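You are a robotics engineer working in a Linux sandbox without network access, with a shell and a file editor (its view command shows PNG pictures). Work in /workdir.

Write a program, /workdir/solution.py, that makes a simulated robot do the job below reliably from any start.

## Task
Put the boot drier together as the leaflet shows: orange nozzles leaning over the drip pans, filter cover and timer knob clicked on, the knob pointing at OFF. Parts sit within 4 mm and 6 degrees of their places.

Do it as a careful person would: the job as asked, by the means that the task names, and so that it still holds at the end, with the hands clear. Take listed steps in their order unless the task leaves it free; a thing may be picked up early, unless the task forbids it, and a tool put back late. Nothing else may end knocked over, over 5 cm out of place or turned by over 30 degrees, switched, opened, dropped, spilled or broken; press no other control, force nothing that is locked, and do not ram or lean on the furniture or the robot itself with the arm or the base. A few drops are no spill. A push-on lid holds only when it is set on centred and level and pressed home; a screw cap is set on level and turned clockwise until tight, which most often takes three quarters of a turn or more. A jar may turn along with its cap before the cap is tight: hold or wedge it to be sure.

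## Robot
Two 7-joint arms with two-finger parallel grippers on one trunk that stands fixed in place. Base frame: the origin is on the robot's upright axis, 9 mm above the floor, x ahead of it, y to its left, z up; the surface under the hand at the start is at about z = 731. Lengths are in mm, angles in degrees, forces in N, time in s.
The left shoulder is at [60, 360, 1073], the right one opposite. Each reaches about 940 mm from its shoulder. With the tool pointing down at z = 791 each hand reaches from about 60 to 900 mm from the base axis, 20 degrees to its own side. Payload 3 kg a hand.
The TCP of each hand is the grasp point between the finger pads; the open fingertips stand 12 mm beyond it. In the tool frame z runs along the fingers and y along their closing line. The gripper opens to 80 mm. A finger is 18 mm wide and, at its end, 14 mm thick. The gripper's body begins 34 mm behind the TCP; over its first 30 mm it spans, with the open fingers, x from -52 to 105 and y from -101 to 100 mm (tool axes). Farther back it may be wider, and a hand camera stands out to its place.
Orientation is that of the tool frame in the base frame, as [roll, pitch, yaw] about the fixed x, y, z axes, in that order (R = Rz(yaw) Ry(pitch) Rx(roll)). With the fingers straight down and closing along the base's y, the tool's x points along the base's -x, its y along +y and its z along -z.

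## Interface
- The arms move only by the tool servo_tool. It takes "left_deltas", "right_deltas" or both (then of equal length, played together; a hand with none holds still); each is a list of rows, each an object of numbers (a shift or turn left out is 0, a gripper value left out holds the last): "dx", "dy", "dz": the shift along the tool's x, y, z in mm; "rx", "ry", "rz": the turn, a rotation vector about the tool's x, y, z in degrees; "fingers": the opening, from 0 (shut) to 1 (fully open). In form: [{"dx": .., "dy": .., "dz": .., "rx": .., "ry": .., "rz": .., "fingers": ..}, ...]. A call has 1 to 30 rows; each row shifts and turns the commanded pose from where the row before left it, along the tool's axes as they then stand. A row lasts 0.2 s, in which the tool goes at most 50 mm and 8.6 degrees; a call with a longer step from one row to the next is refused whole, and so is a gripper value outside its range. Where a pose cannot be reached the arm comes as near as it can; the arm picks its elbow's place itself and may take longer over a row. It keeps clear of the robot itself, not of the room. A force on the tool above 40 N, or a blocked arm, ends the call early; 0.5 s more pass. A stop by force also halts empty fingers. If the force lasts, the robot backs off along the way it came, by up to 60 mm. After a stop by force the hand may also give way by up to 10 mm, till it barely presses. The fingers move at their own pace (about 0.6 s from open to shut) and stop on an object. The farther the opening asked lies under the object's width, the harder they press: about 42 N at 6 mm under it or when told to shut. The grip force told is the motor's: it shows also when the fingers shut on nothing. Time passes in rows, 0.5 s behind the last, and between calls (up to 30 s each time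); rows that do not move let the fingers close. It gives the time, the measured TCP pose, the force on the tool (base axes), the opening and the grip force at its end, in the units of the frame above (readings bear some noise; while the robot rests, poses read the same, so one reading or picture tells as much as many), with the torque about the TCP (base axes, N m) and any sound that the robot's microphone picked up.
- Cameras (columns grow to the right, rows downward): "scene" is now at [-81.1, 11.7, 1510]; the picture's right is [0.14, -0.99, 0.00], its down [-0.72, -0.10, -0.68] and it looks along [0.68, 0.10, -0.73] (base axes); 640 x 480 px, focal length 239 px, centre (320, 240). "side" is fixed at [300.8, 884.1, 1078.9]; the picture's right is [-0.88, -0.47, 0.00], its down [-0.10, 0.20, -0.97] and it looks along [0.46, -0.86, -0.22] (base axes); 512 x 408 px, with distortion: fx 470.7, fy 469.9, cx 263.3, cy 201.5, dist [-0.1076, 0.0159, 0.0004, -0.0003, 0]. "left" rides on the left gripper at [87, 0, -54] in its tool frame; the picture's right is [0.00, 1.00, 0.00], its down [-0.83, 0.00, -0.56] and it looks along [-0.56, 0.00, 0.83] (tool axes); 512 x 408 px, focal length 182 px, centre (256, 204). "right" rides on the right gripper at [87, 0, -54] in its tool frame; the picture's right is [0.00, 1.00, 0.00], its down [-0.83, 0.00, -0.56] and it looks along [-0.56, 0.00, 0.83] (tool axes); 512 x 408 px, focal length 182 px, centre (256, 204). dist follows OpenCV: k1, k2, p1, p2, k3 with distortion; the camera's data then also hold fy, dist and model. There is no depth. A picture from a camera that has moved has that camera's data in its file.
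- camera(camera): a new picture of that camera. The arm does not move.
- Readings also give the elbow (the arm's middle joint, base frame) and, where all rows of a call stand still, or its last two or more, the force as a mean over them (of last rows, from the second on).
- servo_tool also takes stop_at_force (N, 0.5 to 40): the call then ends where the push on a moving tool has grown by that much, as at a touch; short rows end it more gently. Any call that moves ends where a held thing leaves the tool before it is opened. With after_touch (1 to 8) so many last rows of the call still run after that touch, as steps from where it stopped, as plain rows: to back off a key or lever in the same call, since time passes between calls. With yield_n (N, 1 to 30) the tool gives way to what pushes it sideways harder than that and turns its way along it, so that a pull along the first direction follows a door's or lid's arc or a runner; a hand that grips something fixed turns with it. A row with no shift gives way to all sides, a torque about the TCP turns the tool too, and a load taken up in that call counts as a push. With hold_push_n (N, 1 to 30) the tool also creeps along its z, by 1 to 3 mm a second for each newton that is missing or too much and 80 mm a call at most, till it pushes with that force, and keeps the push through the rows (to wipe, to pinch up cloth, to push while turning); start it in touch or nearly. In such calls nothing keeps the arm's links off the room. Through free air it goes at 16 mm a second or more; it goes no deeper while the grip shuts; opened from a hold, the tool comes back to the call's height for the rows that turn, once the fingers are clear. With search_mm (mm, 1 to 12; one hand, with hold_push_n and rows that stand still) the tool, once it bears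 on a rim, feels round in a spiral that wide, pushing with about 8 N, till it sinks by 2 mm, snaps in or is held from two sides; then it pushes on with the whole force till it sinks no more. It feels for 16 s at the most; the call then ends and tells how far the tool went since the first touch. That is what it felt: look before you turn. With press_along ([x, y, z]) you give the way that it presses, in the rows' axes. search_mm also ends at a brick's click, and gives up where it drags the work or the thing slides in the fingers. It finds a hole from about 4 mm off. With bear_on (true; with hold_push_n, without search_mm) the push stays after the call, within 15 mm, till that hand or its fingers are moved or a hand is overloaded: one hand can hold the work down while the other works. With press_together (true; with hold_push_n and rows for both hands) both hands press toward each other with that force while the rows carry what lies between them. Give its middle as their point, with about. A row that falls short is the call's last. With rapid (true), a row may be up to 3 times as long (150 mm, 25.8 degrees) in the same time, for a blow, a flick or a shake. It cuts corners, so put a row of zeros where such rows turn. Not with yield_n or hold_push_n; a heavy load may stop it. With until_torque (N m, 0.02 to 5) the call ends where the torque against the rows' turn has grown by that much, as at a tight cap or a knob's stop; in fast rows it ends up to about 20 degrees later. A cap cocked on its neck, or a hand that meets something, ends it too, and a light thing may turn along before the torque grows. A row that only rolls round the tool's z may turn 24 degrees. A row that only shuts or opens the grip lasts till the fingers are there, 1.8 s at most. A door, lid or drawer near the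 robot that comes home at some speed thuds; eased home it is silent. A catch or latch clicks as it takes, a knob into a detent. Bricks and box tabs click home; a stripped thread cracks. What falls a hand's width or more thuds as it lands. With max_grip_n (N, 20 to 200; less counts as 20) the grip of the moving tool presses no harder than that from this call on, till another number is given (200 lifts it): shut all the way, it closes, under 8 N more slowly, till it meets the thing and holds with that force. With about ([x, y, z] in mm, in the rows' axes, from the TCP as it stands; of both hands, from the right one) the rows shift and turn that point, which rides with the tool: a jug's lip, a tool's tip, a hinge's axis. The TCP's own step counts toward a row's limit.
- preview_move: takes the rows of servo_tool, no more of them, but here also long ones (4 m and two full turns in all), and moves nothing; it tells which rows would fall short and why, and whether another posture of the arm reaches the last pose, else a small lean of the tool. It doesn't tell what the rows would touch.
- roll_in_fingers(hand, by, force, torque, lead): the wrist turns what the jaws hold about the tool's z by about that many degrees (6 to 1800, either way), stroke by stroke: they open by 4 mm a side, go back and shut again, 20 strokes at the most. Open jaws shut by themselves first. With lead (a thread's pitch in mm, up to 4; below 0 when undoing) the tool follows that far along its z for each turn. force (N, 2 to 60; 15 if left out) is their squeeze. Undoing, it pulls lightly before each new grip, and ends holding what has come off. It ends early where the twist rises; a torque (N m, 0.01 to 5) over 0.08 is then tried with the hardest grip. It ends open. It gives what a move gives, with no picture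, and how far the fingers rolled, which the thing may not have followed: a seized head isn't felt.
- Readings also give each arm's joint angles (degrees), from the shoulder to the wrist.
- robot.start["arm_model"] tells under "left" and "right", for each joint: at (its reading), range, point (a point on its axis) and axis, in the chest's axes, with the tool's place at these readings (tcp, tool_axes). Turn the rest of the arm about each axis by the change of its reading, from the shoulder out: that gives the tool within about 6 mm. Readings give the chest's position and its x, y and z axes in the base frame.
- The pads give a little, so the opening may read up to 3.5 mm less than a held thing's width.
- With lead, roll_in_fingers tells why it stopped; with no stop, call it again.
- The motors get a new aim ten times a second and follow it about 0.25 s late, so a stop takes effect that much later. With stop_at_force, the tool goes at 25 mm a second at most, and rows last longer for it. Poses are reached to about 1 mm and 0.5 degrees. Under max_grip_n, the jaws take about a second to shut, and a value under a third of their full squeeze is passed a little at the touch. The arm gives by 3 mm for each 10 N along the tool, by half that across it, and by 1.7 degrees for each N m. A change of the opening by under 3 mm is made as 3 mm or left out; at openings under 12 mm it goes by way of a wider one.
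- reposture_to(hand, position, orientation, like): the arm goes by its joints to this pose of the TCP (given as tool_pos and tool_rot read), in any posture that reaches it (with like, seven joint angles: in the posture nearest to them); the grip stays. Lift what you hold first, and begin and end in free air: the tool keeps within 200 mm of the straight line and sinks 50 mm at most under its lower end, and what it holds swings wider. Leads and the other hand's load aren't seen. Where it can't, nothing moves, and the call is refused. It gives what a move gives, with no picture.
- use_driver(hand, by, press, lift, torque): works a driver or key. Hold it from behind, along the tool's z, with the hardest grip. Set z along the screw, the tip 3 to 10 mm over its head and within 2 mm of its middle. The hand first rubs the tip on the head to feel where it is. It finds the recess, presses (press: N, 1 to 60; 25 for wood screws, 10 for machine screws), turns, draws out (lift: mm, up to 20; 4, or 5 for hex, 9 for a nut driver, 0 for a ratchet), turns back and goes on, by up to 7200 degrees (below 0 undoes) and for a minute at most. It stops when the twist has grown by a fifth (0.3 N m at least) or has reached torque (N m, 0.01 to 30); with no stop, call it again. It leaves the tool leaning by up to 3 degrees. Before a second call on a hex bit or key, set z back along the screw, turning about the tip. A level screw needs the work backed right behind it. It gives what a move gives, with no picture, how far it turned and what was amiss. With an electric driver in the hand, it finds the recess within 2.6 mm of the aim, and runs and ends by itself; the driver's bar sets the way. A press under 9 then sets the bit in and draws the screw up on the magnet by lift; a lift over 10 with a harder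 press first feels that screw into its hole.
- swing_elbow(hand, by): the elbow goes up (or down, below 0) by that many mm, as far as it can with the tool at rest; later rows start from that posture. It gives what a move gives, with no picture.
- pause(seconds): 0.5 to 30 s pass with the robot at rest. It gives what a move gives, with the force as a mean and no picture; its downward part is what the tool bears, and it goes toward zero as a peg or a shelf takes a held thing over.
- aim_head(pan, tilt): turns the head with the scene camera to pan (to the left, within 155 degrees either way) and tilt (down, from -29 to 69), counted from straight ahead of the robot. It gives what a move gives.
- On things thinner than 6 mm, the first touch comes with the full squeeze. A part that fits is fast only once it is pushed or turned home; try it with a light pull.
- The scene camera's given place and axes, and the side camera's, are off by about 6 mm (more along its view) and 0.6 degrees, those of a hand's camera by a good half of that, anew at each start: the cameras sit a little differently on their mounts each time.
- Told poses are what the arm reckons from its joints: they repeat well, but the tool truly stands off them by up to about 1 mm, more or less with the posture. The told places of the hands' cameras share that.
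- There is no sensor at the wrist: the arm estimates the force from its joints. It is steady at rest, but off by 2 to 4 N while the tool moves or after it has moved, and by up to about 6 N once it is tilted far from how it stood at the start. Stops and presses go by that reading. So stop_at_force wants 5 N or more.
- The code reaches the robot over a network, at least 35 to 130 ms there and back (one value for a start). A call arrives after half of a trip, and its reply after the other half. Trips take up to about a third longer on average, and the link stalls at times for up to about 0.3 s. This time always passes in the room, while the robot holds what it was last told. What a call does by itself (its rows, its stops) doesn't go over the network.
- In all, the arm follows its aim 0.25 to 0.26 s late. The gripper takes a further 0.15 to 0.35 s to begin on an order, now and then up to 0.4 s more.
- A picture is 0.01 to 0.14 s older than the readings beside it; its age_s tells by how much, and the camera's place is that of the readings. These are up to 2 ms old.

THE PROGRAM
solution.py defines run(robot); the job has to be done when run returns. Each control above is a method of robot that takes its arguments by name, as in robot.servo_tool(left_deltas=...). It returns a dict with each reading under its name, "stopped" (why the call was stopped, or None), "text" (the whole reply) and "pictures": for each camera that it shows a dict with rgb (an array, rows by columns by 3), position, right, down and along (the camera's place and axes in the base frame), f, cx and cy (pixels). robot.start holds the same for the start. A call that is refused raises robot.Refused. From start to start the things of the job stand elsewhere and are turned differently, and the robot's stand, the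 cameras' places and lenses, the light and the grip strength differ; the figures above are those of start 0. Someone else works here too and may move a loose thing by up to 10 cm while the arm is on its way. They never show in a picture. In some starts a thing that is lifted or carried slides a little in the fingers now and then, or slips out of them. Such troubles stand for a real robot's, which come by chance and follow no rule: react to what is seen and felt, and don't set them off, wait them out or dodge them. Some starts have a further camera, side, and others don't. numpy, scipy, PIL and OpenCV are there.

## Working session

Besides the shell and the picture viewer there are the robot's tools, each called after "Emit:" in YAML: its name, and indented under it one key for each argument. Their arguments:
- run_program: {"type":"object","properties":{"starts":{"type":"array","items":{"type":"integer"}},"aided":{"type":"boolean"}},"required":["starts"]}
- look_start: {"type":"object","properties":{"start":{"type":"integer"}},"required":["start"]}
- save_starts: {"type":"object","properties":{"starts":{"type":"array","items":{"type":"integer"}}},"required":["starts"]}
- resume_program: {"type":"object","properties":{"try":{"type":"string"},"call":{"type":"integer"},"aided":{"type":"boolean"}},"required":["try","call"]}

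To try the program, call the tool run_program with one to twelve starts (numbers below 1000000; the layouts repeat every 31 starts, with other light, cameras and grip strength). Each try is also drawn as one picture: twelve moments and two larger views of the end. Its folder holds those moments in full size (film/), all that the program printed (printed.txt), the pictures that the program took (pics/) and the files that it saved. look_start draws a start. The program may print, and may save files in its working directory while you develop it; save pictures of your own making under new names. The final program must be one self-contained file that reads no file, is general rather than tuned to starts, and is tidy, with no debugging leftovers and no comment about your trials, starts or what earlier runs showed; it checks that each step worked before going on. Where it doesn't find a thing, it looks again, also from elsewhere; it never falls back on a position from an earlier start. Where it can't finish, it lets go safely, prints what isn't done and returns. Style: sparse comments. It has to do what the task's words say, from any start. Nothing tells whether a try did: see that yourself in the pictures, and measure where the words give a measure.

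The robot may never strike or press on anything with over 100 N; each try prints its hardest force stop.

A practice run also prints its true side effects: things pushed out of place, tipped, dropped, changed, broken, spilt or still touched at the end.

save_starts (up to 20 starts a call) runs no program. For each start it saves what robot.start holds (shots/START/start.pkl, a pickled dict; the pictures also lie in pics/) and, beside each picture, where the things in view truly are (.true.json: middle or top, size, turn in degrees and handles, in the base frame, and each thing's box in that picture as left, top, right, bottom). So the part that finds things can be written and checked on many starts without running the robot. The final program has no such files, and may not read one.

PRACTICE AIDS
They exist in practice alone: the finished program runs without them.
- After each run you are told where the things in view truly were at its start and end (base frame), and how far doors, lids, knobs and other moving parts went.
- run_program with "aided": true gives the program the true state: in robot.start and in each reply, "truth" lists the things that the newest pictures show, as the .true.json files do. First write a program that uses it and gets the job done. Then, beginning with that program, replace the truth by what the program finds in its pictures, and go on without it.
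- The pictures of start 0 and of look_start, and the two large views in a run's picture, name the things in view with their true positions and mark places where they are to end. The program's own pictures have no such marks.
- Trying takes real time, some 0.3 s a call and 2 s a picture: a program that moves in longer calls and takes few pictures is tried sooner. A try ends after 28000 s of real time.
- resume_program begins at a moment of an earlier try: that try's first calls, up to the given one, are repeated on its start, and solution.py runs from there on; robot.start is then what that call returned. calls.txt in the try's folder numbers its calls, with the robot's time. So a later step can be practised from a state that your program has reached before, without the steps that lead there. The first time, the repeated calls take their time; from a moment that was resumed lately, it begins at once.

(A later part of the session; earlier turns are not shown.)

Emit:
run_program:
  starts: [372,373,374,375,376,377,378,379,380,381,382,383]
  aided: true

```text
start 372: the program ran to its end; ended at 418 s after 198 calls; force stops 0; side effects: none; picture: runs/036_start372/film.png
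truly, at the start (base frame, mm): drier unit middle [702.0, 124.0, 783.0], turned -91.0 degrees; boot duct middle [731.0, 448.0, 795.0], turned -89.0 degrees; boot nozzle middle [867.0, 295.0, 793.0], turned -45.0 degrees; glove duct middle [527.0, 127.0, 775.0], turned -172.0 degrees; glove paddle middle [527.0, 275.0, 794.0], turned -66.0 degrees; drip pan middle [677.0, 367.0, 757.0], turned -141.0 degrees; boot duct middle [715.0, -130.0, 795.0], turned -61.0 degrees; boot nozzle middle [764.0, -285.0, 793.0], turned -154.0 degrees; glove duct middle [387.0, -157.0, 775.0], turned -149.0 degrees; glove paddle middle [576.0, -169.0, 794.0], turned 8.0 degrees; drip pan middle [439.0, -51.0, 757.0], turned -105.0 degrees; air filter middle [527.0, 185.0, 759.0], turned 140.0 degrees; cedar block middle [653.0, -96.0, 761.0], turned 64.0 degrees; filter cover middle [563.0, 23.0, 762.0], turned -97.0 degrees; timer knob middle [575.0, -93.0, 758.0], turned -48.0 degrees
truly, at the end (base frame, mm): drier unit middle [702.0, 124.0, 783.0], turned -91.0 degrees; boot duct middle [731.0, 448.0, 795.0], turned -89.0 degrees; boot nozzle middle [867.0, 295.0, 793.0], turned -45.0 degrees; glove duct middle [527.0, 127.0, 775.0], turned -172.0 degrees; glove paddle middle [527.0, 275.0, 794.0], turned -66.0 degrees; drip pan middle [677.0, 367.0, 757.0], turned -141.0 degrees; boot duct middle [715.0, -130.0, 795.0], turned -61.0 degrees; boot nozzle middle [764.0, -285.0, 793.0], turned -154.0 degrees; glove duct middle [387.0, -157.0, 775.0], turned -149.0 degrees; glove paddle middle [576.0, -169.0, 794.0], turned 8.0 degrees; drip pan middle [439.0, -51.0, 757.0], turned -105.0 degrees; air filter middle [660.0, 155.0, 812.0], turned -91.0 degrees; cedar block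 middle [653.0, -96.0, 761.0], turned 64.0 degrees; filter cover middle [660.0, 155.0, 816.0], turned -92.0 degrees; timer knob middle [575.0, -93.0, 758.0], turned -48.0 degrees; splash guard middle [615.0, -812.0, 759.0], turned -90.0 degrees
61 no proper hold on the filter cover
97 the filter cover doesn't sit as it should
196 Gave up: can't find the filter cover. Not in place:

start 373: the program ran to its end; ended at 733 s after 392 calls; force stops 0; side effects: none; picture: runs/036_start373/film.png
truly, at the start (base frame, mm): drier unit middle [648.0, 77.0, 773.0], turned -88.0 degrees; boot duct middle [590.0, 364.0, 785.0], turned -127.0 degrees; boot nozzle middle [733.0, 275.0, 782.0], turned -127.0 degrees; glove duct middle [493.0, 148.0, 765.0], turned -8.0 degrees; glove paddle middle [857.0, 304.0, 783.0], turned 118.0 degrees; drip pan middle [478.0, 217.0, 746.0], turned -102.0 degrees; boot duct middle [826.0, 91.0, 785.0], turned 128.0 degrees; boot nozzle middle [807.0, -181.0, 782.0], turned 69.0 degrees; glove duct middle [807.0, -46.0, 765.0], turned -105.0 degrees; glove paddle middle [696.0, -187.0, 783.0], turned -47.0 degrees; drip pan middle [512.0, -154.0, 746.0], turned -84.0 degrees; air filter middle [424.0, 87.0, 748.0], turned 22.0 degrees; cedar block middle [411.0, -126.0, 750.0], turned 77.0 degrees; filter cover middle [484.0, 11.0, 751.0], turned -73.0 degrees; timer knob middle [699.0, -269.0, 747.0], turned 18.0 degrees
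truly, at the end (base frame, mm): drier unit middle [648.0, 77.0, 773.0], turned -88.0 degrees; boot duct middle [701.0, -31.0, 838.0], turned 93.0 degrees; boot nozzle middle [679.0, 188.0, 912.0], turned -88.0 degrees; glove duct middle [701.0, 117.0, 818.0], turned -88.0 degrees; glove paddle middle [702.0, 117.0, 875.0], turned 92.0 degrees; drip pan middle [614.0, -30.0, 799.0], turned 92.0 degrees; boot duct middle [692.0, 189.0, 838.0], turned 92.0 degrees; boot nozzle middle [687.0, -32.0, 912.0], turned -87.0 degrees; glove duct middle [704.0, 42.0, 818.0], turned -88.0 degrees; glove paddle middle [703.0, 42.0, 875.0], turned -87.0 degrees; drip pan middle [607.0, 181.0, 799.0], turned -88.0 degrees; air filter middle [605.0, 106.0, 803.0], turned -88.0 degrees; cedar block middle [657.0, 78.0, 803.0], turned -121.0 degrees; filter cover middle [605.0, 106.0, 804.0], turned 92.0 degrees; timer knob middle [604.0, 36.0, 800.0], turned -87.0 degrees; splash guard middle [595.0, -849.0, 748.0], turned -90.0 degrees
87 things have changed round the timer knob

start 374: the program ran to its end; ended at 714 s after 395 calls; force stops 0; side effects: none; picture: runs/036_start374/film.png
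truly, at the start (base frame, mm): drier unit middle [667.0, 175.0, 779.0], turned -86.0 degrees; boot duct middle [454.0, 285.0, 791.0], turned 131.0 degrees; boot nozzle middle [669.0, 503.0, 788.0], turned -4.0 degrees; glove duct middle [858.0, 126.0, 771.0], turned 73.0 degrees; glove paddle middle [718.0, 371.0, 789.0], turned 138.0 degrees; drip pan middle [536.0, 435.0, 752.0], turned -144.0 degrees; boot duct middle [763.0, -41.0, 791.0], turned -21.0 degrees; boot nozzle middle [797.0, -163.0, 788.0], turned -72.0 degrees; glove duct middle [431.0, -17.0, 771.0], turned 153.0 degrees; glove paddle middle [616.0, -231.0, 789.0], turned -58.0 degrees; drip pan middle [559.0, -36.0, 752.0], turned 165.0 degrees; air filter middle [483.0, 202.0, 754.0], turned -95.0 degrees; cedar block middle [696.0, -264.0, 756.0], turned 162.0 degrees; filter cover middle [443.0, 107.0, 757.0], turned 132.0 degrees; timer knob middle [710.0, -160.0, 753.0], turned 4.0 degrees; leaflet middle [1001.0, -167.0, 876.0], turned -89.0 degrees
truly, at the end (base frame, mm): drier unit middle [667.0, 174.0, 779.0], turned -86.0 degrees; boot duct middle [723.0, 68.0, 844.0], turned 94.0 degrees; boot nozzle middle [693.0, 286.0, 918.0], turned -85.0 degrees; glove duct middle [718.0, 217.0, 824.0], turned -86.0 degrees; glove paddle middle [719.0, 217.0, 881.0], turned 95.0 degrees; drip pan middle [622.0, 277.0, 805.0], turned 94.0 degrees; boot duct middle [706.0, 288.0, 844.0], turned -85.0 degrees; boot nozzle middle [710.0, 67.0, 918.0], turned -85.0 degrees; glove duct middle [724.0, 141.0, 824.0], turned -86.0 degrees; glove paddle middle [725.0, 140.0, 881.0], turned -86.0 degrees; drip pan middle [637.0, 66.0, 805.0], turned 95.0 degrees; air filter middle [623.0, 201.0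, 809.0], turned -86.0 degrees; cedar block middle [675.0, 175.0, 809.0], turned -5.0 degrees; filter cover middle [623.0, 201.0, 810.0], turned -85.0 degrees; timer knob middle [624.0, 131.0, 806.0], turned -85.0 degrees; splash guard middle [702.0, -778.0, 754.0], turned -85.0 degrees
60 no proper hold on the filter cover

start 375: the program ran to its end; ended at 785 s after 432 calls; force stops 0; side effects: none; picture: runs/036_start375/film.png
truly, at the start (base frame, mm): drier unit middle [674.0, 23.0, 770.0], turned -88.0 degrees; boot duct middle [673.0, 237.0, 782.0], turned -24.0 degrees; boot nozzle middle [765.0, 245.0, 779.0], turned -37.0 degrees; glove duct middle [876.0, 21.0, 762.0], turned 93.0 degrees; glove paddle middle [679.0, 389.0, 780.0], turned -94.0 degrees; drip pan middle [389.0, 215.0, 743.0], turned -91.0 degrees; boot duct middle [598.0, -367.0, 782.0], turned 41.0 degrees; boot nozzle middle [596.0, -227.0, 779.0], turned 56.0 degrees; glove duct middle [828.0, -289.0, 762.0], turned -56.0 degrees; glove paddle middle [490.0, -42.0, 780.0], turned 127.0 degrees; drip pan middle [542.0, -123.0, 743.0], turned 80.0 degrees; air filter middle [524.0, 59.0, 745.0], turned -65.0 degrees; cedar block middle [712.0, -186.0, 747.0], turned 125.0 degrees; filter cover middle [407.0, 87.0, 748.0], turned 149.0 degrees; timer knob middle [545.0, -301.0, 744.0], turned 39.0 degrees
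truly, at the end (base frame, mm): drier unit middle [675.0, 23.0, 770.0], turned -88.0 degrees; boot duct middle [719.0, 135.0, 835.0], turned 92.0 degrees; boot nozzle middle [705.0, 135.0, 909.0], turned -88.0 degrees; glove duct middle [730.0, -12.0, 815.0], turned 91.0 degrees; glove paddle middle [726.0, 63.0, 872.0], turned -88.0 degrees; drip pan middle [633.0, 126.0, 796.0], turned -88.0 degrees; boot duct middle [727.0, -85.0, 835.0], turned -88.0 degrees; boot nozzle middle [713.0, -85.0, 909.0], turned -89.0 degrees; glove duct middle [727.0, 63.0, 815.0], turned -88.0 degrees; glove paddle middle [730.0, -12.0, 872.0], turned 91.0 degrees; drip pan middle [641.0, -83.0, 796.0], turned -87.0 degrees; air filter middle [631.0, 51.0, 799.0], turned -88.0 degrees; cedar block middle [683.0, 23.0, 800.0], turned -131.0 degrees; filter cover middle [631.0, 52.0, 801.0], turned 92.0 degrees; timer knob middle [630.0, -18.0, 797.0], turned -87.0 degrees; splash guard middle [636.0, -909.0, 745.0], turned -88.0 degrees
65 the filter cover left the fingers
90 the filter cover left the fingers

start 376: the program ran to its end; ended at 708 s after 380 calls; force stops 0; side effects: none; picture: runs/036_start376/film.png
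truly, at the start (base frame, mm): drier unit middle [718.0, 118.0, 783.0], turned -85.0 degrees; boot duct middle [860.0, 257.0, 795.0], turned 14.0 degrees; boot nozzle middle [696.0, 486.0, 792.0], turned -153.0 degrees; glove duct middle [815.0, 324.0, 775.0], turned -6.0 degrees; glove paddle middle [663.0, 333.0, 793.0], turned -144.0 degrees; drip pan middle [525.0, 312.0, 756.0], turned 125.0 degrees; boot duct middle [721.0, -79.0, 795.0], turned -57.0 degrees; boot nozzle middle [815.0, -160.0, 792.0], turned -31.0 degrees; glove duct middle [640.0, -106.0, 775.0], turned 77.0 degrees; glove paddle middle [783.0, -255.0, 793.0], turned -149.0 degrees; drip pan middle [525.0, -40.0, 756.0], turned -147.0 degrees; air filter middle [450.0, 171.0, 758.0], turned -134.0 degrees; cedar block middle [719.0, -255.0, 760.0], turned 138.0 degrees; filter cover middle [453.0, 63.0, 762.0], turned 63.0 degrees; timer knob middle [548.0, -205.0, 757.0], turned 56.0 degrees
truly, at the end (base frame, mm): drier unit middle [717.0, 118.0, 783.0], turned -85.0 degrees; boot duct middle [756.0, 231.0, 848.0], turned -86.0 degrees; boot nozzle middle [743.0, 230.0, 922.0], turned -86.0 degrees; glove duct middle [768.0, 161.0, 828.0], turned -85.0 degrees; glove paddle middle [768.0, 161.0, 885.0], turned -85.0 degrees; drip pan middle [671.0, 220.0, 809.0], turned 95.0 degrees; boot duct middle [774.0, 13.0, 848.0], turned -86.0 degrees; boot nozzle middle [761.0, 12.0, 922.0], turned -86.0 degrees; glove duct middle [775.0, 85.0, 828.0], turned 95.0 degrees; glove paddle middle [775.0, 85.0, 885.0], turned 95.0 degrees; drip pan middle [688.0, 9.0, 809.0], turned -85.0 degrees; air filter middle [673.0, 144.0, 814.0], turned -85.0 degrees; cedar block middle [725.0, 118.0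, 813.0], turned 112.0 degrees; filter cover middle [673.0, 144.0, 815.0], turned -85.0 degrees; timer knob middle [675.0, 74.0, 811.0], turned -85.0 degrees; splash guard middle [748.0, -807.0, 758.0], turned -83.0 degrees

start 377: the program ran to its end; ended at 654 s after 393 calls; force stops 0; side effects: none; picture: runs/036_start377/film.png
truly, at the start (base frame, mm): drier unit middle [752.0, 252.0, 780.0], turned -6.0 degrees; boot duct middle [446.0, 504.0, 792.0], turned 9.0 degrees; boot nozzle middle [657.0, 426.0, 790.0], turned -54.0 degrees; glove duct middle [537.0, 508.0, 772.0], turned -70.0 degrees; glove paddle middle [842.0, 439.0, 791.0], turned -1.0 degrees; drip pan middle [481.0, 388.0, 754.0], turned 55.0 degrees; boot duct middle [487.0, 70.0, 792.0], turned 144.0 degrees; boot nozzle middle [733.0, -28.0, 790.0], turned 66.0 degrees; glove duct middle [638.0, 95.0, 772.0], turned -46.0 degrees; glove paddle middle [732.0, -137.0, 791.0], turned -91.0 degrees; drip pan middle [585.0, -45.0, 754.0], turned -98.0 degrees; air filter middle [512.0, 152.0, 756.0], turned 162.0 degrees; cedar block middle [661.0, -57.0, 758.0], turned -10.0 degrees; filter cover middle [537.0, 264.0, 759.0], turned -71.0 degrees; timer knob middle [619.0, -219.0, 755.0], turned -55.0 degrees
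truly, at the end (base frame, mm): drier unit middle [728.0, 237.0, 780.0], turned -5.0 degrees; boot duct middle [623.0, 295.0, 845.0], turned 175.0 degrees; boot nozzle middle [622.0, 281.0, 920.0], turned -5.0 degrees; glove duct middle [771.0, 287.0, 825.0], turned -5.0 degrees; glove paddle middle [696.0, 294.0, 883.0], turned 175.0 degrees; drip pan middle [620.0, 208.0, 807.0], turned -5.0 degrees; boot duct middle [843.0, 275.0, 845.0], turned 175.0 degrees; boot nozzle middle [841.0, 261.0, 920.0], turned -5.0 degrees; glove duct middle [696.0, 294.0, 825.0], turned -5.0 degrees; glove paddle middle [772.0, 287.0, 883.0], turned 175.0 degrees; drip pan middle [829.0, 190.0, 807.0], turned -5.0 degrees; air filter middle [695.0, 198.0, 811.0], turned 175.0 degrees; cedar block middle [729.0, 245.0, 811.0], turned -86.0 degrees; filter cover middle [695.0, 198.0, 812.0], turned 175.0 degrees; timer knob middle [764.0, 188.0, 808.0], turned -5.0 degrees; pot stand middle [651.0, -923.0, 780.0], turned -86.0 degrees

start 378: the program ran to its end; ended at 920 s after 468 calls; force stops 0; side effects: none; picture: runs/036_start378/film.png
truly, at the start (base frame, mm): drier unit middle [764.0, 46.0, 778.0], turned -94.0 degrees; boot duct middle [567.0, 347.0, 791.0], turned -52.0 degrees; boot nozzle middle [783.0, 278.0, 788.0], turned -54.0 degrees; glove duct middle [909.0, 425.0, 771.0], turned -82.0 degrees; glove paddle middle [646.0, 416.0, 789.0], turned 9.0 degrees; drip pan middle [583.0, 254.0, 752.0], turned 117.0 degrees; boot duct middle [570.0, -196.0, 791.0], turned 0.0 degrees; boot nozzle middle [769.0, -180.0, 788.0], turned -164.0 degrees; glove duct middle [620.0, -190.0, 771.0], turned -79.0 degrees; glove paddle middle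 [881.0, -76.0, 789.0], turned -71.0 degrees; drip pan middle [519.0, -10.0, 752.0], turned -120.0 degrees; air filter middle [552.0, 135.0, 754.0], turned 95.0 degrees; cedar block middle [428.0, -49.0, 756.0], turned 134.0 degrees; filter cover middle [617.0, 9.0, 757.0], turned -40.0 degrees; timer knob middle [440.0, -116.0, 753.0], turned 152.0 degrees
truly, at the end (base frame, mm): drier unit middle [764.0, 46.0, 778.0], turned -94.0 degrees; boot duct middle [821.0, 152.0, 843.0], turned 86.0 degrees; boot nozzle middle [807.0, 153.0, 918.0], turned -94.0 degrees; glove duct middle [821.0, 80.0, 823.0], turned -94.0 degrees; glove paddle middle [821.0, 80.0, 881.0], turned 86.0 degrees; drip pan middle [735.0, 153.0, 805.0], turned -94.0 degrees; boot duct middle [803.0, -68.0, 843.0], turned -94.0 degrees; boot nozzle middle [790.0, -67.0, 918.0], turned -94.0 degrees; glove duct middle [816.0, 4.0, 823.0], turned 86.0 degrees; glove paddle middle [816.0, 4.0, 881.0], turned -94.0 degrees; drip pan middle [719.0, -56.0, 805.0], turned -94.0 degrees; air filter middle [724.0, 79.0, 809.0], turned -94.0 degrees; cedar block middle [772.0, 45.0, 809.0], turned -36.0 degrees; filter cover middle [725.0, 79.0, 810.0], turned -94.0 degrees; timer knob middle [715.0, 10.0, 806.0], turned -95.0 degrees; splash guard middle [610.0, -850.0, 754.0], turned -93.0 degrees
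65 the filter cover left the fingers
119 things have changed round the timer knob
348 the boot duct left the fingers

start 379: the program ran to its end; ended at 995 s after 525 calls; force stops 0; side effects: none; picture: runs/036_start379/film.png
truly, at the start (base frame, mm): drier unit middle [783.0, 37.0, 783.0], turned -99.0 degrees; boot duct middle [903.0, 26.0, 795.0], turned 165.0 degrees; boot nozzle middle [797.0, 288.0, 792.0], turned 89.0 degrees; glove duct middle [876.0, 403.0, 775.0], turned -117.0 degrees; glove paddle middle [628.0, 368.0, 793.0], turned 113.0 degrees; drip pan middle [654.0, 229.0, 756.0], turned -169.0 degrees; boot duct middle [805.0, -367.0, 795.0], turned 109.0 degrees; boot nozzle middle [849.0, -212.0, 792.0], turned 121.0 degrees; glove duct middle [652.0, 27.0, 775.0], turned 171.0 degrees; glove paddle middle [751.0, -245.0, 793.0], turned -20.0 degrees; drip pan middle [544.0, -150.0, 756.0], turned -172.0 degrees; air filter middle [603.0, 162.0, 758.0], turned 172.0 degrees; cedar block middle [637.0, -134.0, 760.0], turned 156.0 degrees; filter cover middle [569.0, 47.0, 761.0], turned 37.0 degrees; timer knob middle [568.0, -267.0, 757.0], turned 51.0 degrees
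truly, at the end (base frame, mm): drier unit middle [783.0, 37.0, 783.0], turned -99.0 degrees; boot duct middle [847.0, 138.0, 848.0], turned -99.0 degrees; boot nozzle middle [834.0, 140.0, 922.0], turned -98.0 degrees; glove duct middle [831.0, -9.0, 828.0], turned -99.0 degrees; glove paddle middle [842.0, 67.0, 885.0], turned -100.0 degrees; drip pan middle [763.0, 147.0, 809.0], turned -99.0 degrees; boot duct middle [813.0, -79.0, 848.0], turned -99.0 degrees; boot nozzle middle [799.0, -76.0, 922.0], turned -99.0 degrees; glove duct middle [842.0, 66.0, 828.0], turned 80.0 degrees; glove paddle middle [831.0, -9.0, 885.0], turned -99.0 degrees; drip pan middle [728.0, -61.0, 809.0], turned 81.0 degrees; air filter middle [746.0, 74.0, 811.0], turned -99.0 degrees; cedar block middle [791.0, 36.0, 813.0], turned 143.0 degrees; filter cover middle [746.0, 73.0, 814.0], turned 81.0 degrees; timer knob middle [731.0, 5.0, 810.0], turned -99.0 degrees; splash guard middle [527.0, -889.0, 758.0], turned -100.0 degrees
295 the glove paddle left the fingers

start 380: the program ran to its end; ended at 926 s after 494 calls; force stops 0; side effects: none; picture: runs/036_start380/film.png
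truly, at the start (base frame, mm): drier unit middle [715.0, 75.0, 775.0], turned -98.0 degrees; boot duct middle [806.0, 491.0, 787.0], turned 100.0 degrees; boot nozzle middle [917.0, 256.0, 784.0], turned 126.0 degrees; glove duct middle [533.0, 232.0, 767.0], turned 85.0 degrees; glove paddle middle [712.0, 346.0, 785.0], turned -150.0 degrees; drip pan middle [431.0, 263.0, 748.0], turned 87.0 degrees; boot duct middle [458.0, -151.0, 787.0], turned 150.0 degrees; boot nozzle middle [676.0, -126.0, 784.0], turned -94.0 degrees; glove duct middle [828.0, -178.0, 767.0], turned 162.0 degrees; glove paddle middle [763.0, -156.0, 785.0], turned -131.0 degrees; drip pan middle [577.0, -172.0, 748.0], turned 74.0 degrees; air filter middle [549.0, 36.0, 750.0], turned -138.0 degrees; cedar block middle [698.0, -222.0, 752.0], turned 68.0 degrees; filter cover middle [436.0, 73.0, 753.0], turned -21.0 degrees; timer knob middle [607.0, -252.0, 749.0], turned -142.0 degrees
truly, at the end (base frame, mm): drier unit middle [715.0, 75.0, 775.0], turned -98.0 degrees; boot duct middle [748.0, -41.0, 840.0], turned 82.0 degrees; boot nozzle middle [763.0, 179.0, 914.0], turned -98.0 degrees; glove duct middle [773.0, 105.0, 820.0], turned -98.0 degrees; glove paddle middle [773.0, 105.0, 877.0], turned -98.0 degrees; drip pan middle [691.0, 184.0, 801.0], turned 83.0 degrees; boot duct middle [777.0, 177.0, 840.0], turned -98.0 degrees; boot nozzle middle [734.0, -39.0, 914.0], turned -97.0 degrees; glove duct middle [764.0, 30.0, 820.0], turned -98.0 degrees; glove paddle middle [764.0, 30.0, 877.0], turned -98.0 degrees; drip pan middle [663.0, -25.0, 801.0], turned -98.0 degrees; air filter middle [677.0, 110.0, 805.0], turned -98.0 degrees; cedar block middle [723.0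, 73.0, 805.0], turned -30.0 degrees; filter cover middle [677.0, 110.0, 806.0], turned 82.0 degrees; timer knob middle [664.0, 41.0, 802.0], turned -96.0 degrees; splash guard middle [691.0, -831.0, 750.0], turned -86.0 degrees
329 the boot duct left the fingers

start 381: the program ran to its end; ended at 786 s after 394 calls; force stops 0; side effects: none; picture: runs/036_start381/film.png
truly, at the start (base frame, mm): drier unit middle [710.0, 6.0, 774.0], turned -84.0 degrees; boot duct middle [624.0, 201.0, 787.0], turned -28.0 degrees; boot nozzle middle [883.0, 247.0, 784.0], turned -9.0 degrees; glove duct middle [688.0, 309.0, 767.0], turned -132.0 degrees; glove paddle middle [444.0, 243.0, 785.0], turned 16.0 degrees; drip pan middle [412.0, 106.0, 748.0], turned 95.0 degrees; boot duct middle [830.0, -169.0, 787.0], turned -172.0 degrees; boot nozzle middle [823.0, -265.0, 784.0], turned 53.0 degrees; glove duct middle [596.0, -160.0, 767.0], turned -131.0 degrees; glove paddle middle [535.0, -99.0, 785.0], turned -33.0 degrees; drip pan middle [390.0, -105.0, 748.0], turned -61.0 degrees; air filter middle [472.0, -23.0, 750.0], turned -149.0 degrees; cedar block middle [491.0, 70.0, 752.0], turned 35.0 degrees; filter cover middle [556.0, 21.0, 753.0], turned -85.0 degrees; timer knob middle [706.0, -224.0, 749.0], turned 20.0 degrees; leaflet middle [1010.0, -293.0, 872.0], turned -90.0 degrees
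truly, at the end (base frame, mm): drier unit middle [709.0, 6.0, 774.0], turned -83.0 degrees; boot duct middle [743.0, 121.0, 839.0], turned 97.0 degrees; boot nozzle middle [730.0, 119.0, 914.0], turned -83.0 degrees; glove duct middle [758.0, 50.0, 819.0], turned -83.0 degrees; glove paddle middle [758.0, 49.0, 877.0], turned 97.0 degrees; drip pan middle [659.0, 106.0, 801.0], turned 97.0 degrees; boot duct middle [769.0, -98.0, 839.0], turned -84.0 degrees; boot nozzle middle [756.0, -99.0, 914.0], turned -84.0 degrees; glove duct middle [767.0, -26.0, 819.0], turned 97.0 degrees; glove paddle middle [767.0, -26.0, 877.0], turned -83.0 degrees; drip pan middle [683.0, -103.0, 801.0], turned -83.0 degrees; air filter middle [663.0, 30.0, 804.0], turned -84.0 degrees; cedar block middle [717.0, 7.0, 805.0], turned 31.0 degrees; filter cover middle [663.0, 31.0, 806.0], turned -83.0 degrees; timer knob middle [667.0, -39.0, 802.0], turned -82.0 degrees; splash guard middle [747.0, -930.0, 750.0], turned -83.0 degrees

start 382: the program ran to its end; ended at 673 s after 377 calls; force stops 0; side effects: none; picture: runs/036_start382/film.png
truly, at the start (base frame, mm): drier unit middle [654.0, 116.0, 785.0], turned -92.0 degrees; boot duct middle [813.0, 250.0, 797.0], turned -84.0 degrees; boot nozzle middle [556.0, 422.0, 794.0], turned -7.0 degrees; glove duct middle [788.0, 318.0, 777.0], turned 93.0 degrees; glove paddle middle [689.0, 371.0, 795.0], turned 131.0 degrees; drip pan middle [443.0, 338.0, 758.0], turned -173.0 degrees; boot duct middle [744.0, -134.0, 797.0], turned -80.0 degrees; boot nozzle middle [677.0, -71.0, 794.0], turned -82.0 degrees; glove duct middle [671.0, -299.0, 777.0], turned 176.0 degrees; glove paddle middle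 [508.0, -94.0, 795.0], turned -152.0 degrees; drip pan middle [364.0, 79.0, 758.0], turned -94.0 degrees; air filter middle [516.0, 262.0, 760.0], turned -80.0 degrees; cedar block middle [410.0, 174.0, 762.0], turned -130.0 degrees; filter cover middle [487.0, 89.0, 763.0], turned -157.0 degrees; timer knob middle [403.0, -6.0, 759.0], turned 56.0 degrees; leaflet middle [963.0, -177.0, 882.0], turned -92.0 degrees
truly, at the end (base frame, mm): drier unit middle [654.0, 116.0, 785.0], turned -92.0 degrees; boot duct middle [706.0, 225.0, 850.0], turned -91.0 degrees; boot nozzle middle [692.0, 225.0, 924.0], turned -91.0 degrees; glove duct middle [708.0, 152.0, 830.0], turned 88.0 degrees; glove paddle middle [708.0, 152.0, 887.0], turned 88.0 degrees; drip pan middle [618.0, 222.0, 811.0], turned -92.0 degrees; boot duct middle [697.0, 5.0, 850.0], turned -92.0 degrees; boot nozzle middle [684.0, 5.0, 924.0], turned -92.0 degrees; glove duct middle [706.0, 77.0, 830.0], turned 88.0 degrees; glove paddle middle [707.0, 77.0, 887.0], turned 88.0 degrees; drip pan middle [612.0, 12.0, 811.0], turned -92.0 degrees; air filter middle [613.0, 148.0, 814.0], turned 88.0 degrees; cedar block middle [662.0, 116.0, 815.0], turned -76.0 degrees; filter cover middle [613.0, 148.0, 816.0], turned 88.0 degrees; timer knob middle [606.0, 78.0, 812.0], turned -92.0 degrees; splash guard middle [571.0, -844.0, 760.0], turned -90.0 degrees
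87 things have changed round the timer knob

start 383: the program ran to its end; ended at 771 s after 418 calls; force stops 0; side effects: none; picture: runs/036_start383/film.png
truly, at the start (base frame, mm): drier unit middle [680.0, 80.0, 780.0], turned -108.0 degrees; boot duct middle [862.0, 341.0, 792.0], turned -18.0 degrees; boot nozzle middle [758.0, 306.0, 789.0], turned -176.0 degrees; glove duct middle [619.0, 366.0, 772.0], turned -58.0 degrees; glove paddle middle [689.0, 411.0, 790.0], turned -141.0 degrees; drip pan middle [324.0, 188.0, 753.0], turned -120.0 degrees; boot duct middle [699.0, -144.0, 792.0], turned 132.0 degrees; boot nozzle middle [603.0, -299.0, 789.0], turned -72.0 degrees; glove duct middle [561.0, -226.0, 772.0], turned -61.0 degrees; glove paddle middle [780.0, -163.0, 790.0], turned -175.0 degrees; drip pan middle [514.0, -136.0, 753.0], turned 157.0 degrees; air filter middle [485.0, 148.0, 755.0], turned 35.0 degrees; cedar block middle [414.0, -135.0, 757.0], turned 71.0 degrees; filter cover middle [449.0, 58.0, 758.0], turned -3.0 degrees; timer knob middle [460.0, -212.0, 754.0], turned -129.0 degrees; leaflet middle [952.0, -268.0, 877.0], turned -92.0 degrees
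truly, at the end (base frame, mm): drier unit middle [680.0, 80.0, 780.0], turned -108.0 degrees; boot duct middle [758.0, 171.0, 845.0], turned -107.0 degrees; boot nozzle middle [745.0, 175.0, 919.0], turned -107.0 degrees; glove duct middle [743.0, 100.0, 825.0], turned -108.0 degrees; glove paddle middle [742.0, 100.0, 882.0], turned -107.0 degrees; drip pan middle [612.0, -8.0, 806.0], turned 72.0 degrees; boot duct middle [692.0, -39.0, 845.0], turned -107.0 degrees; boot nozzle middle [679.0, -35.0, 919.0], turned -107.0 degrees; glove duct middle [720.0, 28.0, 825.0], turned 73.0 degrees; glove paddle middle [720.0, 28.0, 882.0], turned -107.0 degrees; drip pan middle [676.0, 192.0, 806.0], turned 73.0 degrees; air filter middle [649.0, 122.0, 810.0], turned 72.0 degrees; cedar block middle [687.0, 78.0, 810.0], turned 171.0 degrees; filter cover middle [649.0, 122.0, 811.0], turned 72.0 degrees; timer knob middle [624.0, 56.0, 807.0], turned -108.0 degrees; splash guard middle [546.0, -881.0, 755.0], turned -92.0 degrees
96 things have changed round the timer knob
301 the boot duct left the fingers
```

```bash
cd /workdir && ls && wc -l src/* && ls runs 2>/dev/null | tail -5; export OMP_NUM_THREADS=1; python dev/ev.py 036 2>&1 | cut -c1-220 | head -70
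```

```text
dev
old
pics
runs
shots
solution.py
src
start0
   194 src/10_geometry.py
    66 src/20_shapes.py
   275 src/30_fit.py
   170 src/35_seek.py
   139 src/40_arm.py
   100 src/45_kinds.py
   284 src/50_bench.py
   194 src/60_plan.py
   199 src/65_planner.py
   381 src/70_job.py
  2002 total
036_start379
036_start380
036_start381
036_start382
036_start383
036_start372 199 calls 418.1 s 3 carries 2 slid? 16 ['boot duct 215.9 z-52.3 y2 t0', 'boot nozzle 142.1 z-129.3 y46 t0', 'glove duct 232.1 z-52.3 y-81 t0']
      61 no proper hold on the filter cover
      97 the filter cover doesn't sit as it should
      196 Gave up: can't find the filter cover. Not in place: filter cover, timer knob, cedar block, drip pan, drip pan, glove duct, glove duct, glove paddle, g
Traceback (most recent call last):
  File "solution.py", line 1995, in run
    job.work()
    ~~~~~~~~^^
  File "solution.py", line 1652, in work
    self.find_missing()
    ~~~~~~~~~~~~~~~~~^^
  File "solution.py", line 2046, in g
    r=f(*a,**k)
  File "solution.py", line 1767, in find_missing
    raise Stuck(f"can't find the {bench.lacking.name}")
<run_path>.Stuck: can't find the filter cover


036_start373 393 calls 733.4 s 15 carries 10 slid? 16 ['timer knob 0.8 z0.7 y1 t0']
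      87 things have changed round the timer knob
036_start374 396 calls 714.0 s 15 carries 8 slid? 16 ['timer knob 0.1 z0.7 y1 t0']
      60 no proper hold on the filter cover
036_start375 433 calls 785.2 s 16 carries 9 slid? 16 ['timer knob 0.7 z0.7 y1 t0']
      65 the filter cover left the fingers
      90 the filter cover left the fingers
036_start376 381 calls 708.1 s 14 carries 6 slid? 16 ['timer knob 0.4 z1.7 y0 t0']
036_start377 394 calls 654.4 s 16 carries 3 slid? 16 ['timer knob 0.4 z0.7 y0 t0']
036_start378 469 calls 919.8 s 18 carries 5 slid? 16 ['timer knob 0.8 z0.7 y-1 t0']
      65 the filter cover left the fingers
      119 things have changed round the timer knob
      348 the boot duct left the fingers
036_start379 526 calls 995.2 s 18 carries 12 slid? 16 ['timer knob 0.4 z0.7 y0 t0']
      295 the glove paddle left the fingers
036_start380 495 calls 925.7 s 18 carries 11 slid? 16 ['timer knob 0.8 z0.7 y2 t0']
      329 the boot duct left the fingers
036_start381 395 calls 785.8 s 14 carries 12 slid? 16 ['timer knob 1.3 z0.7 y1 t0']
036_start382 378 calls 672.6 s 15 carries 5 slid? 16 ['timer knob 0.7 z0.7 y0 t0']
      87 things have changed round the timer knob
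036_start383 419 calls 770.5 s 16 carries 10 slid? 16 ['boot nozzle 2.6 z0.7 y1 t0', 'timer knob 0.2 z0.7 y0 t0']
      96 things have changed round the timer knob
      301 the boot duct left the fingers
```

```bash
cd /workdir && cat src/70_job.py
```

```text
# ---------------------------------------------------------------- doing the job

class Trouble(Exception):
    """A step didn't go as expected; the job takes a new look and goes on."""


class Stuck(Exception):
    """The job can't be finished."""


class Job:
    TOP = 330
    SURVEY = [(580, 400, -20, -20), (600, 110, 0, -20), (840, 190, -165, -20), (800, 400, -90, -10)]

    def __init__(self, robot):
        self.hands = [Hand(robot, name) for name in HANDS]
        self.hand, self.load = self.hands[0], None
        self.steady = []  # pictures between which the load hasn't moved in the fingers
        self.bench = Bench(self.hand.shoulder[2] - 333)
        self.planner = Planner(self.bench, self.hands)

    def work(self):
        bench = self.bench
        for hand in self.hands:
            hand.go(hand.rest)
        bench.survey(self.overview())
        bench.clues.append(bench.unit.centre)
        for _ in range(100):
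            try:
                self.let_go()
                self.find_missing()
                if bench.empty:
                    self.carry_out(self.planner.next_move())
                elif self.inspect():
                    return
            except Trouble as trouble:
                print(trouble)
        raise Stuck("too many setbacks")

    def use(self, hand):
        if hand is not self.hand:
            self.travel(self.hand.rest)
            self.hand = hand

    def move(self, *frames, **options):
        """Moves the working hand through free air; False if it falls short. It draws up if it meets something."""
        hand = self.hand
        for way in (frames, frames[-1:]):
            free = self.feel(*way, **options)
            if free and hand.is_at(frames[-1]):
                return True
            if not free or norm(hand.read("ft_force")) > 12:
                hand.failures.append(frames[-1])
                self.rise()
                raise Trouble("the arm was stopped on its way")
        return False

    def rise(self):
        self.feel(shift(max(self.bench.height + self.TOP - self.hand.frame[2, 3], 0) * Z) @ self.hand.frame, step=10)

    def feel(self, *frames, **options):
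        """Moves the working hand; False if it touched something on the way."""
        free = self.hand.go(*frames, **options)
        self.check_hold()
        return free

    def check_hold(self):
        if self.load and (self.hand.opening < 8 or "left the tool" in (self.hand.reply["stopped"] or "")):
            part, self.load = self.load, None
            self.hand.grip(max(self.hand.opening, 24))
            self.bench.lose(part)
            raise Trouble(f"the {part.kind.name} left the fingers")

    def travel(self, goal, opening=None):
        """Goes up, over everything, and down to the goal."""
        hand, bench, load = self.hand, self.bench, self.load
        if hand.wound_up and not load:
            self.rise()
            hand.unwind()
        others = [body for body in bench.bodies if body is not load]
        lowest = max(hand.frame[2, 3], goal[2, 3], bench.height + (0 if load else 170))
        for level in np.arange(lowest, max(lowest, bench.height + self.TOP) + 1, 12):
            tools = hand.sweep(*[shift((level - frame[2, 3]) * Z) @ frame for frame in (hand.frame, goal)])
            gap = clearances(hand, tools, max(hand.opening, opening or 0), others, bench.height, 30.0).min()
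            if load:
                points = spread(tools, apply(load.frame, load.shape.edges[::8, 0])).reshape(-1, 3)
                gap = min(gap, distances(points, others, 30).min(), points[:, 2].min() - bench.height)
            if gap >= 20:
                break
        if level > hand.frame[2, 3] + 3:
            self.move(tools[0], step=30)
        if not self.move(*tools[1:], goal, opening=opening):
            hand.failures.append(goal)
            raise Trouble("the arm fell short")

    def overview(self, swivel=0):
        views = []
        for hand in sorted(self.hands, key=lambda hand: hand is not self.hand):
            self.use(hand)
            for x, y, spin, pitch in self.SURVEY:
                self.travel(pointing((x, y * hand.side, hand.shoulder[2] - 20), (spin + swivel) * hand.side, pitch))
                views.append(hand.look())
        return views

    def look_round(self, place, count=4):
        """Pictures of a place on the table from all sides that a hand can reach."""
        bench, place = self.bench, np.r_[place[:2], self.bench.height + 30]
        self.use(min(self.hands, key=lambda hand: norm(place - hand.shoulder) - 100 * (hand is self.hand)))
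        tools = np.array([pointing(level * Z, spin, pitch) for level in np.linspace(bench.skyline + 40, bench.height + 290, 3)
                          for spin in range(0, 360, 15) for pitch in range(-20, 31, 10)])
        cameras = tools @ CAMERA
        sights = cameras[:, :3, 2] * ((place[2] - cameras[:, 2, 3]) / cameras[:, 2, 2])[:, None]
        tools[:, :3, 3] += place - sights - cameras[:, :3, 3]
        costs = (reach_costs(self.hand, tools) + norm(sights) / 20
                 + ramp(clearances(self.hand, tools, OPEN, bench.bodies, bench.height, 30.0), 15, 30))
        views = []
        while len(views) < count and costs.min() < np.inf:
            best = costs.argmin()
            costs += 40 * np.exp(-(norm(unit(sights) - unit(sights[best])) / 0.5) ** 2)
            self.travel(tools[best], OPEN)
            views.append(self.hand.look())
        return views

    def follow_clues(self):
        bench = self.bench
        for _ in range(4):
            if (bench.missing or bench.unit_lost) and bench.clues:
                place = bench.clues[0][:2]
                bench.review(self.look_round(place), place - 230, place + 230)
                bench.clues = [clue for clue in bench.clues if norm(clue[:2] - place) > 60]
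        bench.clues = []

    def find_missing(self):
        """Looks where the missing things were, then over the whole table, then closely where that shows them."""
        bench = self.bench
        if bench.clues or bench.lacking:
            self.follow_clues()
            for rough in (True, False):
                if bench.missing or bench.unit_lost:
                    found = bench.review(self.overview(0 if rough else 40), *TABLE_SPAN)
                    for part in found if rough else []:
                        bench.lose(part)
                    bench.clues.append(bench.unit.centre)
                    self.follow_clues()
        if bench.lacking:
            raise Stuck(f"can't find the {bench.lacking.name}")

    def observe(self, part, unsure=False):
        """Takes a picture and fits what it shows; True if the part is about where it should be."""
        hand, bench = self.hand, self.bench
        earlier, view = hand.view, hand.look()
        self.check_hold()
        before = part.frame
        glimpsed = {other: other.frame for other in bench.loose if norm((other.centre - part.centre)[:2]) > 90}
        shares = bench.update([view], [part] if unsure else [])
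        for other, frame in glimpsed.items():
            other.frame = frame
        if self.load in shares:
            likeness = view.likeness(earlier, part)
            self.steady = self.steady[-2:] * int(likeness > 0.35) + [view]
            if shares[part] < 0.72 or norm((part.frame - before)[:3, 3]) > 1.2:
                shares[part] = bench.refit_slid(self.steady, part, before, likeness)
        hand.offset = inv(hand.told) @ view.frame
        if part in bench.loose and shares.get(part, 1) > 0.45:
            read_marks([view], part, bench.bodies)
        for other in bench.loose:
            if other is not part and norm(other.centre - view.camera[:3, 3]) < 400 and view.share_of_table(other) > 0.5:
                bench.lose(other)
        return bench.confirms(part, shares.get(part, 1))

    def carry_out(self, move):
        if not move:
            raise Stuck(f"no way to bring the {self.bench.empty[0].kind.name} to its place")
        self.use(move.hand)
        if isinstance(move, Drag):
            self.drag(move)
            return
        self.take(move)
        if move.part is self.bench.unit:
            self.slide_unit(move)
        elif self.bench.on_spindle(move.part):
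            self.turn_knob(move)
        else:
            self.lift(move)
            self.set_down(move)

    def drag(self, move):
        """Draws a part along with the fingertips on its top or, if it is open there, against its wall."""
        hand = self.hand
        self.travel(shift(20 * Z) @ move.tool, 0)
        if self.feel(shift(-8 * Z) @ move.tool, step=2, stop_at_force=6):
            self.feel(shift(move.by + 12 * unit(move.by)) @ hand.frame, step=3, stop_at_force=8)
        else:
            rows = hand.deltas(hand.path(hand.frame, shift(move.by) @ hand.frame, step=3))
            hand.send(rows, hold_push_n=6, press_along=hand.downward)
        hand.failures.append(move.tool)
        self.bench.lose(move.part)
        self.back_off(0, 40)

    def take(self, carry):
        hand, part = self.hand, carry.part

        def tool(up=0, back=0):
            return shift(up * Z) @ part.world @ carry.grasp @ shift(-back * Z)

        self.travel(tool(50, carry.slide), carry.opening)
        planned = part.world
        if not self.observe(part):
            self.bench.lose(part)
            raise Trouble(f"the {part.kind.name} isn't where it was")
        away, turned = part.kind.miss(part.world, planned)
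        if self.bench.clues or away > 6 or turned > 10:
            raise Trouble(f"things have changed round the {part.kind.name}")
        if self.feel(tool(35, carry.slide), tool(0, carry.slide), tool(), step=10, stop_at_force=8) and hand.is_at(tool()):
            hand.grip(0)
            if abs(hand.opening - carry.width) < 2.5 or (carry.twist and hand.opening > 12):
                return
        hand.failures.append(tool())
        self.leave(carry, f"no proper hold on the {part.kind.name}")

    def leave(self, carry, why):
        self.bench.lose(carry.part)
        self.hand.grip(carry.opening)
        self.back_off(carry.slide, 50)
        raise Trouble(why)

    def back_off(self, back, up):
        out = self.hand.frame @ shift(-back * Z)
        self.move(out, shift(up * Z) @ out, step=10)

    def slide_unit(self, carry):
        base, start = carry.part, self.hand.frame
        self.feel(shift(carry.target.centre - base.centre) @ start, step=4, stop_at_force=28)
        base.frame = shift((self.hand.frame - start)[:3, 3] * (1, 1, 0)) @ base.frame
        self.hand.grip(carry.opening)
        self.back_off(0, 70)
        if not self.observe(base, True):
            self.bench.lose(base)

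    def turn_knob(self, carry):
        """Turns the clicked-on knob to OFF, look by look, since it slips in the fingers."""
        hand, knob = self.hand, carry.part
        for _ in range(3):
            by = wrap(heading(self.bench.unit.frame[:3, 0]) - heading(knob.frame[:3, 0]))
            if abs(by) > 1:
                steps = np.linspace(0, by, int(abs(by) / 10) + 2)[1:]
                self.feel(*[turn(step * Z, knob.centre) @ hand.frame for step in steps], stop_at_force=10)
                knob.frame = knob.frame @ turn(by * Z)
                self.observe(knob)
        hand.grip(carry.opening)
        self.back_off(0, 50)
        self.check_placing(knob, True)

    def lift(self, carry):
        hand, part, start = self.hand, carry.part, self.hand.frame
        self.load, self.steady = part, []
        part.frame, part.parent, part.seat = carry.held, hand, None
        self.feel(shift(25 * Z) @ start, step=5, stop_at_force=9)
        if hand.read("ft_force")[2] < -8:
            hand.go(start, step=2)
            self.load = None
            self.bench.clicked |= {part.kind} if part.kind.clicks else set()
            self.leave(carry, f"the {part.kind.name} is stuck")
        self.bench.clicked.discard(part.kind)
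        if abs(hand.opening - carry.width) > 3:
            raise Trouble(f"the {part.kind.name} is held across its corners")
        self.check_load()

    def check_load(self):
        if not self.observe(self.load):
            raise Trouble(f"the {self.load.kind.name} hangs askew")

    def set_down(self, carry):
        hand, bench, part = self.hand, self.bench, self.load
        seating = carry.target in bench.seats
        depth = part.kind.depth if seating else 0

        def tool(up):
            return shift(up * Z) @ bench.aim(carry.target) @ inv(part.frame)

        def height():
            return (hand.frame - tool(0))[2, 3]

        bench.tried.add(carry.target)
        self.travel(tool(depth + 40))
        self.check_load()
        for search in (3, 5, 8):
            self.feel(tool(depth + 9), step=10, stop_at_force=10)
            self.check_load()
            hand.heard = ""
            self.feel(tool(depth + 4), tool(-3), step=3, stop_at_force=7)
            if not seating or self.push_home(part.kind, height, search):
                break
            self.back_off(0, depth + 9 - min(height(), depth))
        else:
            bench.refused_at(carry.target)
            raise Trouble(f"the {part.kind.name} doesn't go in")
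        hand.grip(loose_opening(carry.width))
        self.load, part.parent, part.frame = None, None, bench.aim(carry.target)
        bench.settle(part)
        self.back_off(carry.slide, 50)
        part.loosen()
        if seating and part.kind.clicks and self.observe(part, True):
            self.click_on(part)
        self.check_placing(part, seating)

    def check_placing(self, part, seating):
        bench = self.bench
        if not self.observe(part, seating) or (seating and not bench.settle(part) and not bench.on_spindle(part)):
            bench.lose(part)
            raise Trouble(f"the {part.kind.name} doesn't sit as it should")

    def push_home(self, kind, height, search):
        """Feels the held part into its seat and presses it down, short of a catch; True if it got there."""
        hand, caught_at = self.hand, np.inf
        while (2.5 if caught_at == np.inf else 7) < height() < caught_at - 5:
            caught_at = height()
            hand.send([{}] * 3, hold_push_n=9, search_mm=search, press_along=hand.downward)
        for force, slack in ((15, 2), (29, 3.2)):
            if slack < height() < max(kind.depth - 2, 7) and not kind.clicks:
                hand.press(force)
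        self.check_hold()
        return hand.clicked or -2.5 < height() < 3.3 + kind.depth / 7

    def click_on(self, part):
        """Presses on the middle of a part's top with the shut fingertips till it clicks."""
        hand = self.hand
        hand.grip(0)
        lowest = apply(hand.frame, (np.clip(-60 * hand.frame[2, 0], -9, 9), 0, 12))
        tool = shift(apply(part.world, part.shape.high * Z) - lowest) @ hand.frame
        if not hand.clicked:
            self.feel(shift(8 * Z) @ tool, shift(-3 * Z) @ tool, step=3, stop_at_force=7)
        for force in (15, 25, 30):
            if not hand.clicked:
                hand.press(force)
        if hand.clicked:
            self.bench.clicked.add(part.kind)
        self.back_off(0, 15)
        self.move(shift(20 * Z) @ hand.frame, opening=OPEN)

    def let_go(self):
        """Sets whatever is held down gently, in a free place if one can be reached."""
        hand, part = self.hand, self.load
        try:
            for tool in self.planner.unloading(hand, part) if part else []:
                self.travel(tool)
        except Trouble as trouble:
            print(trouble)
        if self.load:
            self.load = None
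            hand.go(shift((self.bench.height + 12 - hand.frame[2, 3]) * Z) @ hand.frame, step=4, stop_at_force=7)
            self.bench.lose(part)
            hand.grip(loose_opening(hand.opening))
            self.back_off(30, 20)

    def inspect(self):
        """Looks the whole drier over; parts that don't sit right count as lost."""
        bench = self.bench
        views = self.look_round(bench.unit.centre)
        shares = bench.update(views, bench.parts)
        for part in bench.parts[:]:
            if part.shape is KNOB:
                find_mark(views, part, bench.bodies)
            if not bench.fast(part) or part.kind.miss(part.frame, part.seat.frame)[1] > 7:
                part.loosen()
                if not (bench.confirms(part, shares.get(part, 1)) and bench.settle(part)):
                    bench.lose(part)
        return not bench.empty


def run(robot):
    job = Job(robot)
    try:
        job.work()
    except Exception as reason:
        print(f"Gave up: {reason}. Not in place:", ", ".join(seat.kind.name for seat in job.bench.empty) or "unknown")
    try:
        job.let_go()
        job.travel(job.hand.rest)
    except Exception as reason:
        print(f"The hand isn't parked: {reason}")
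```

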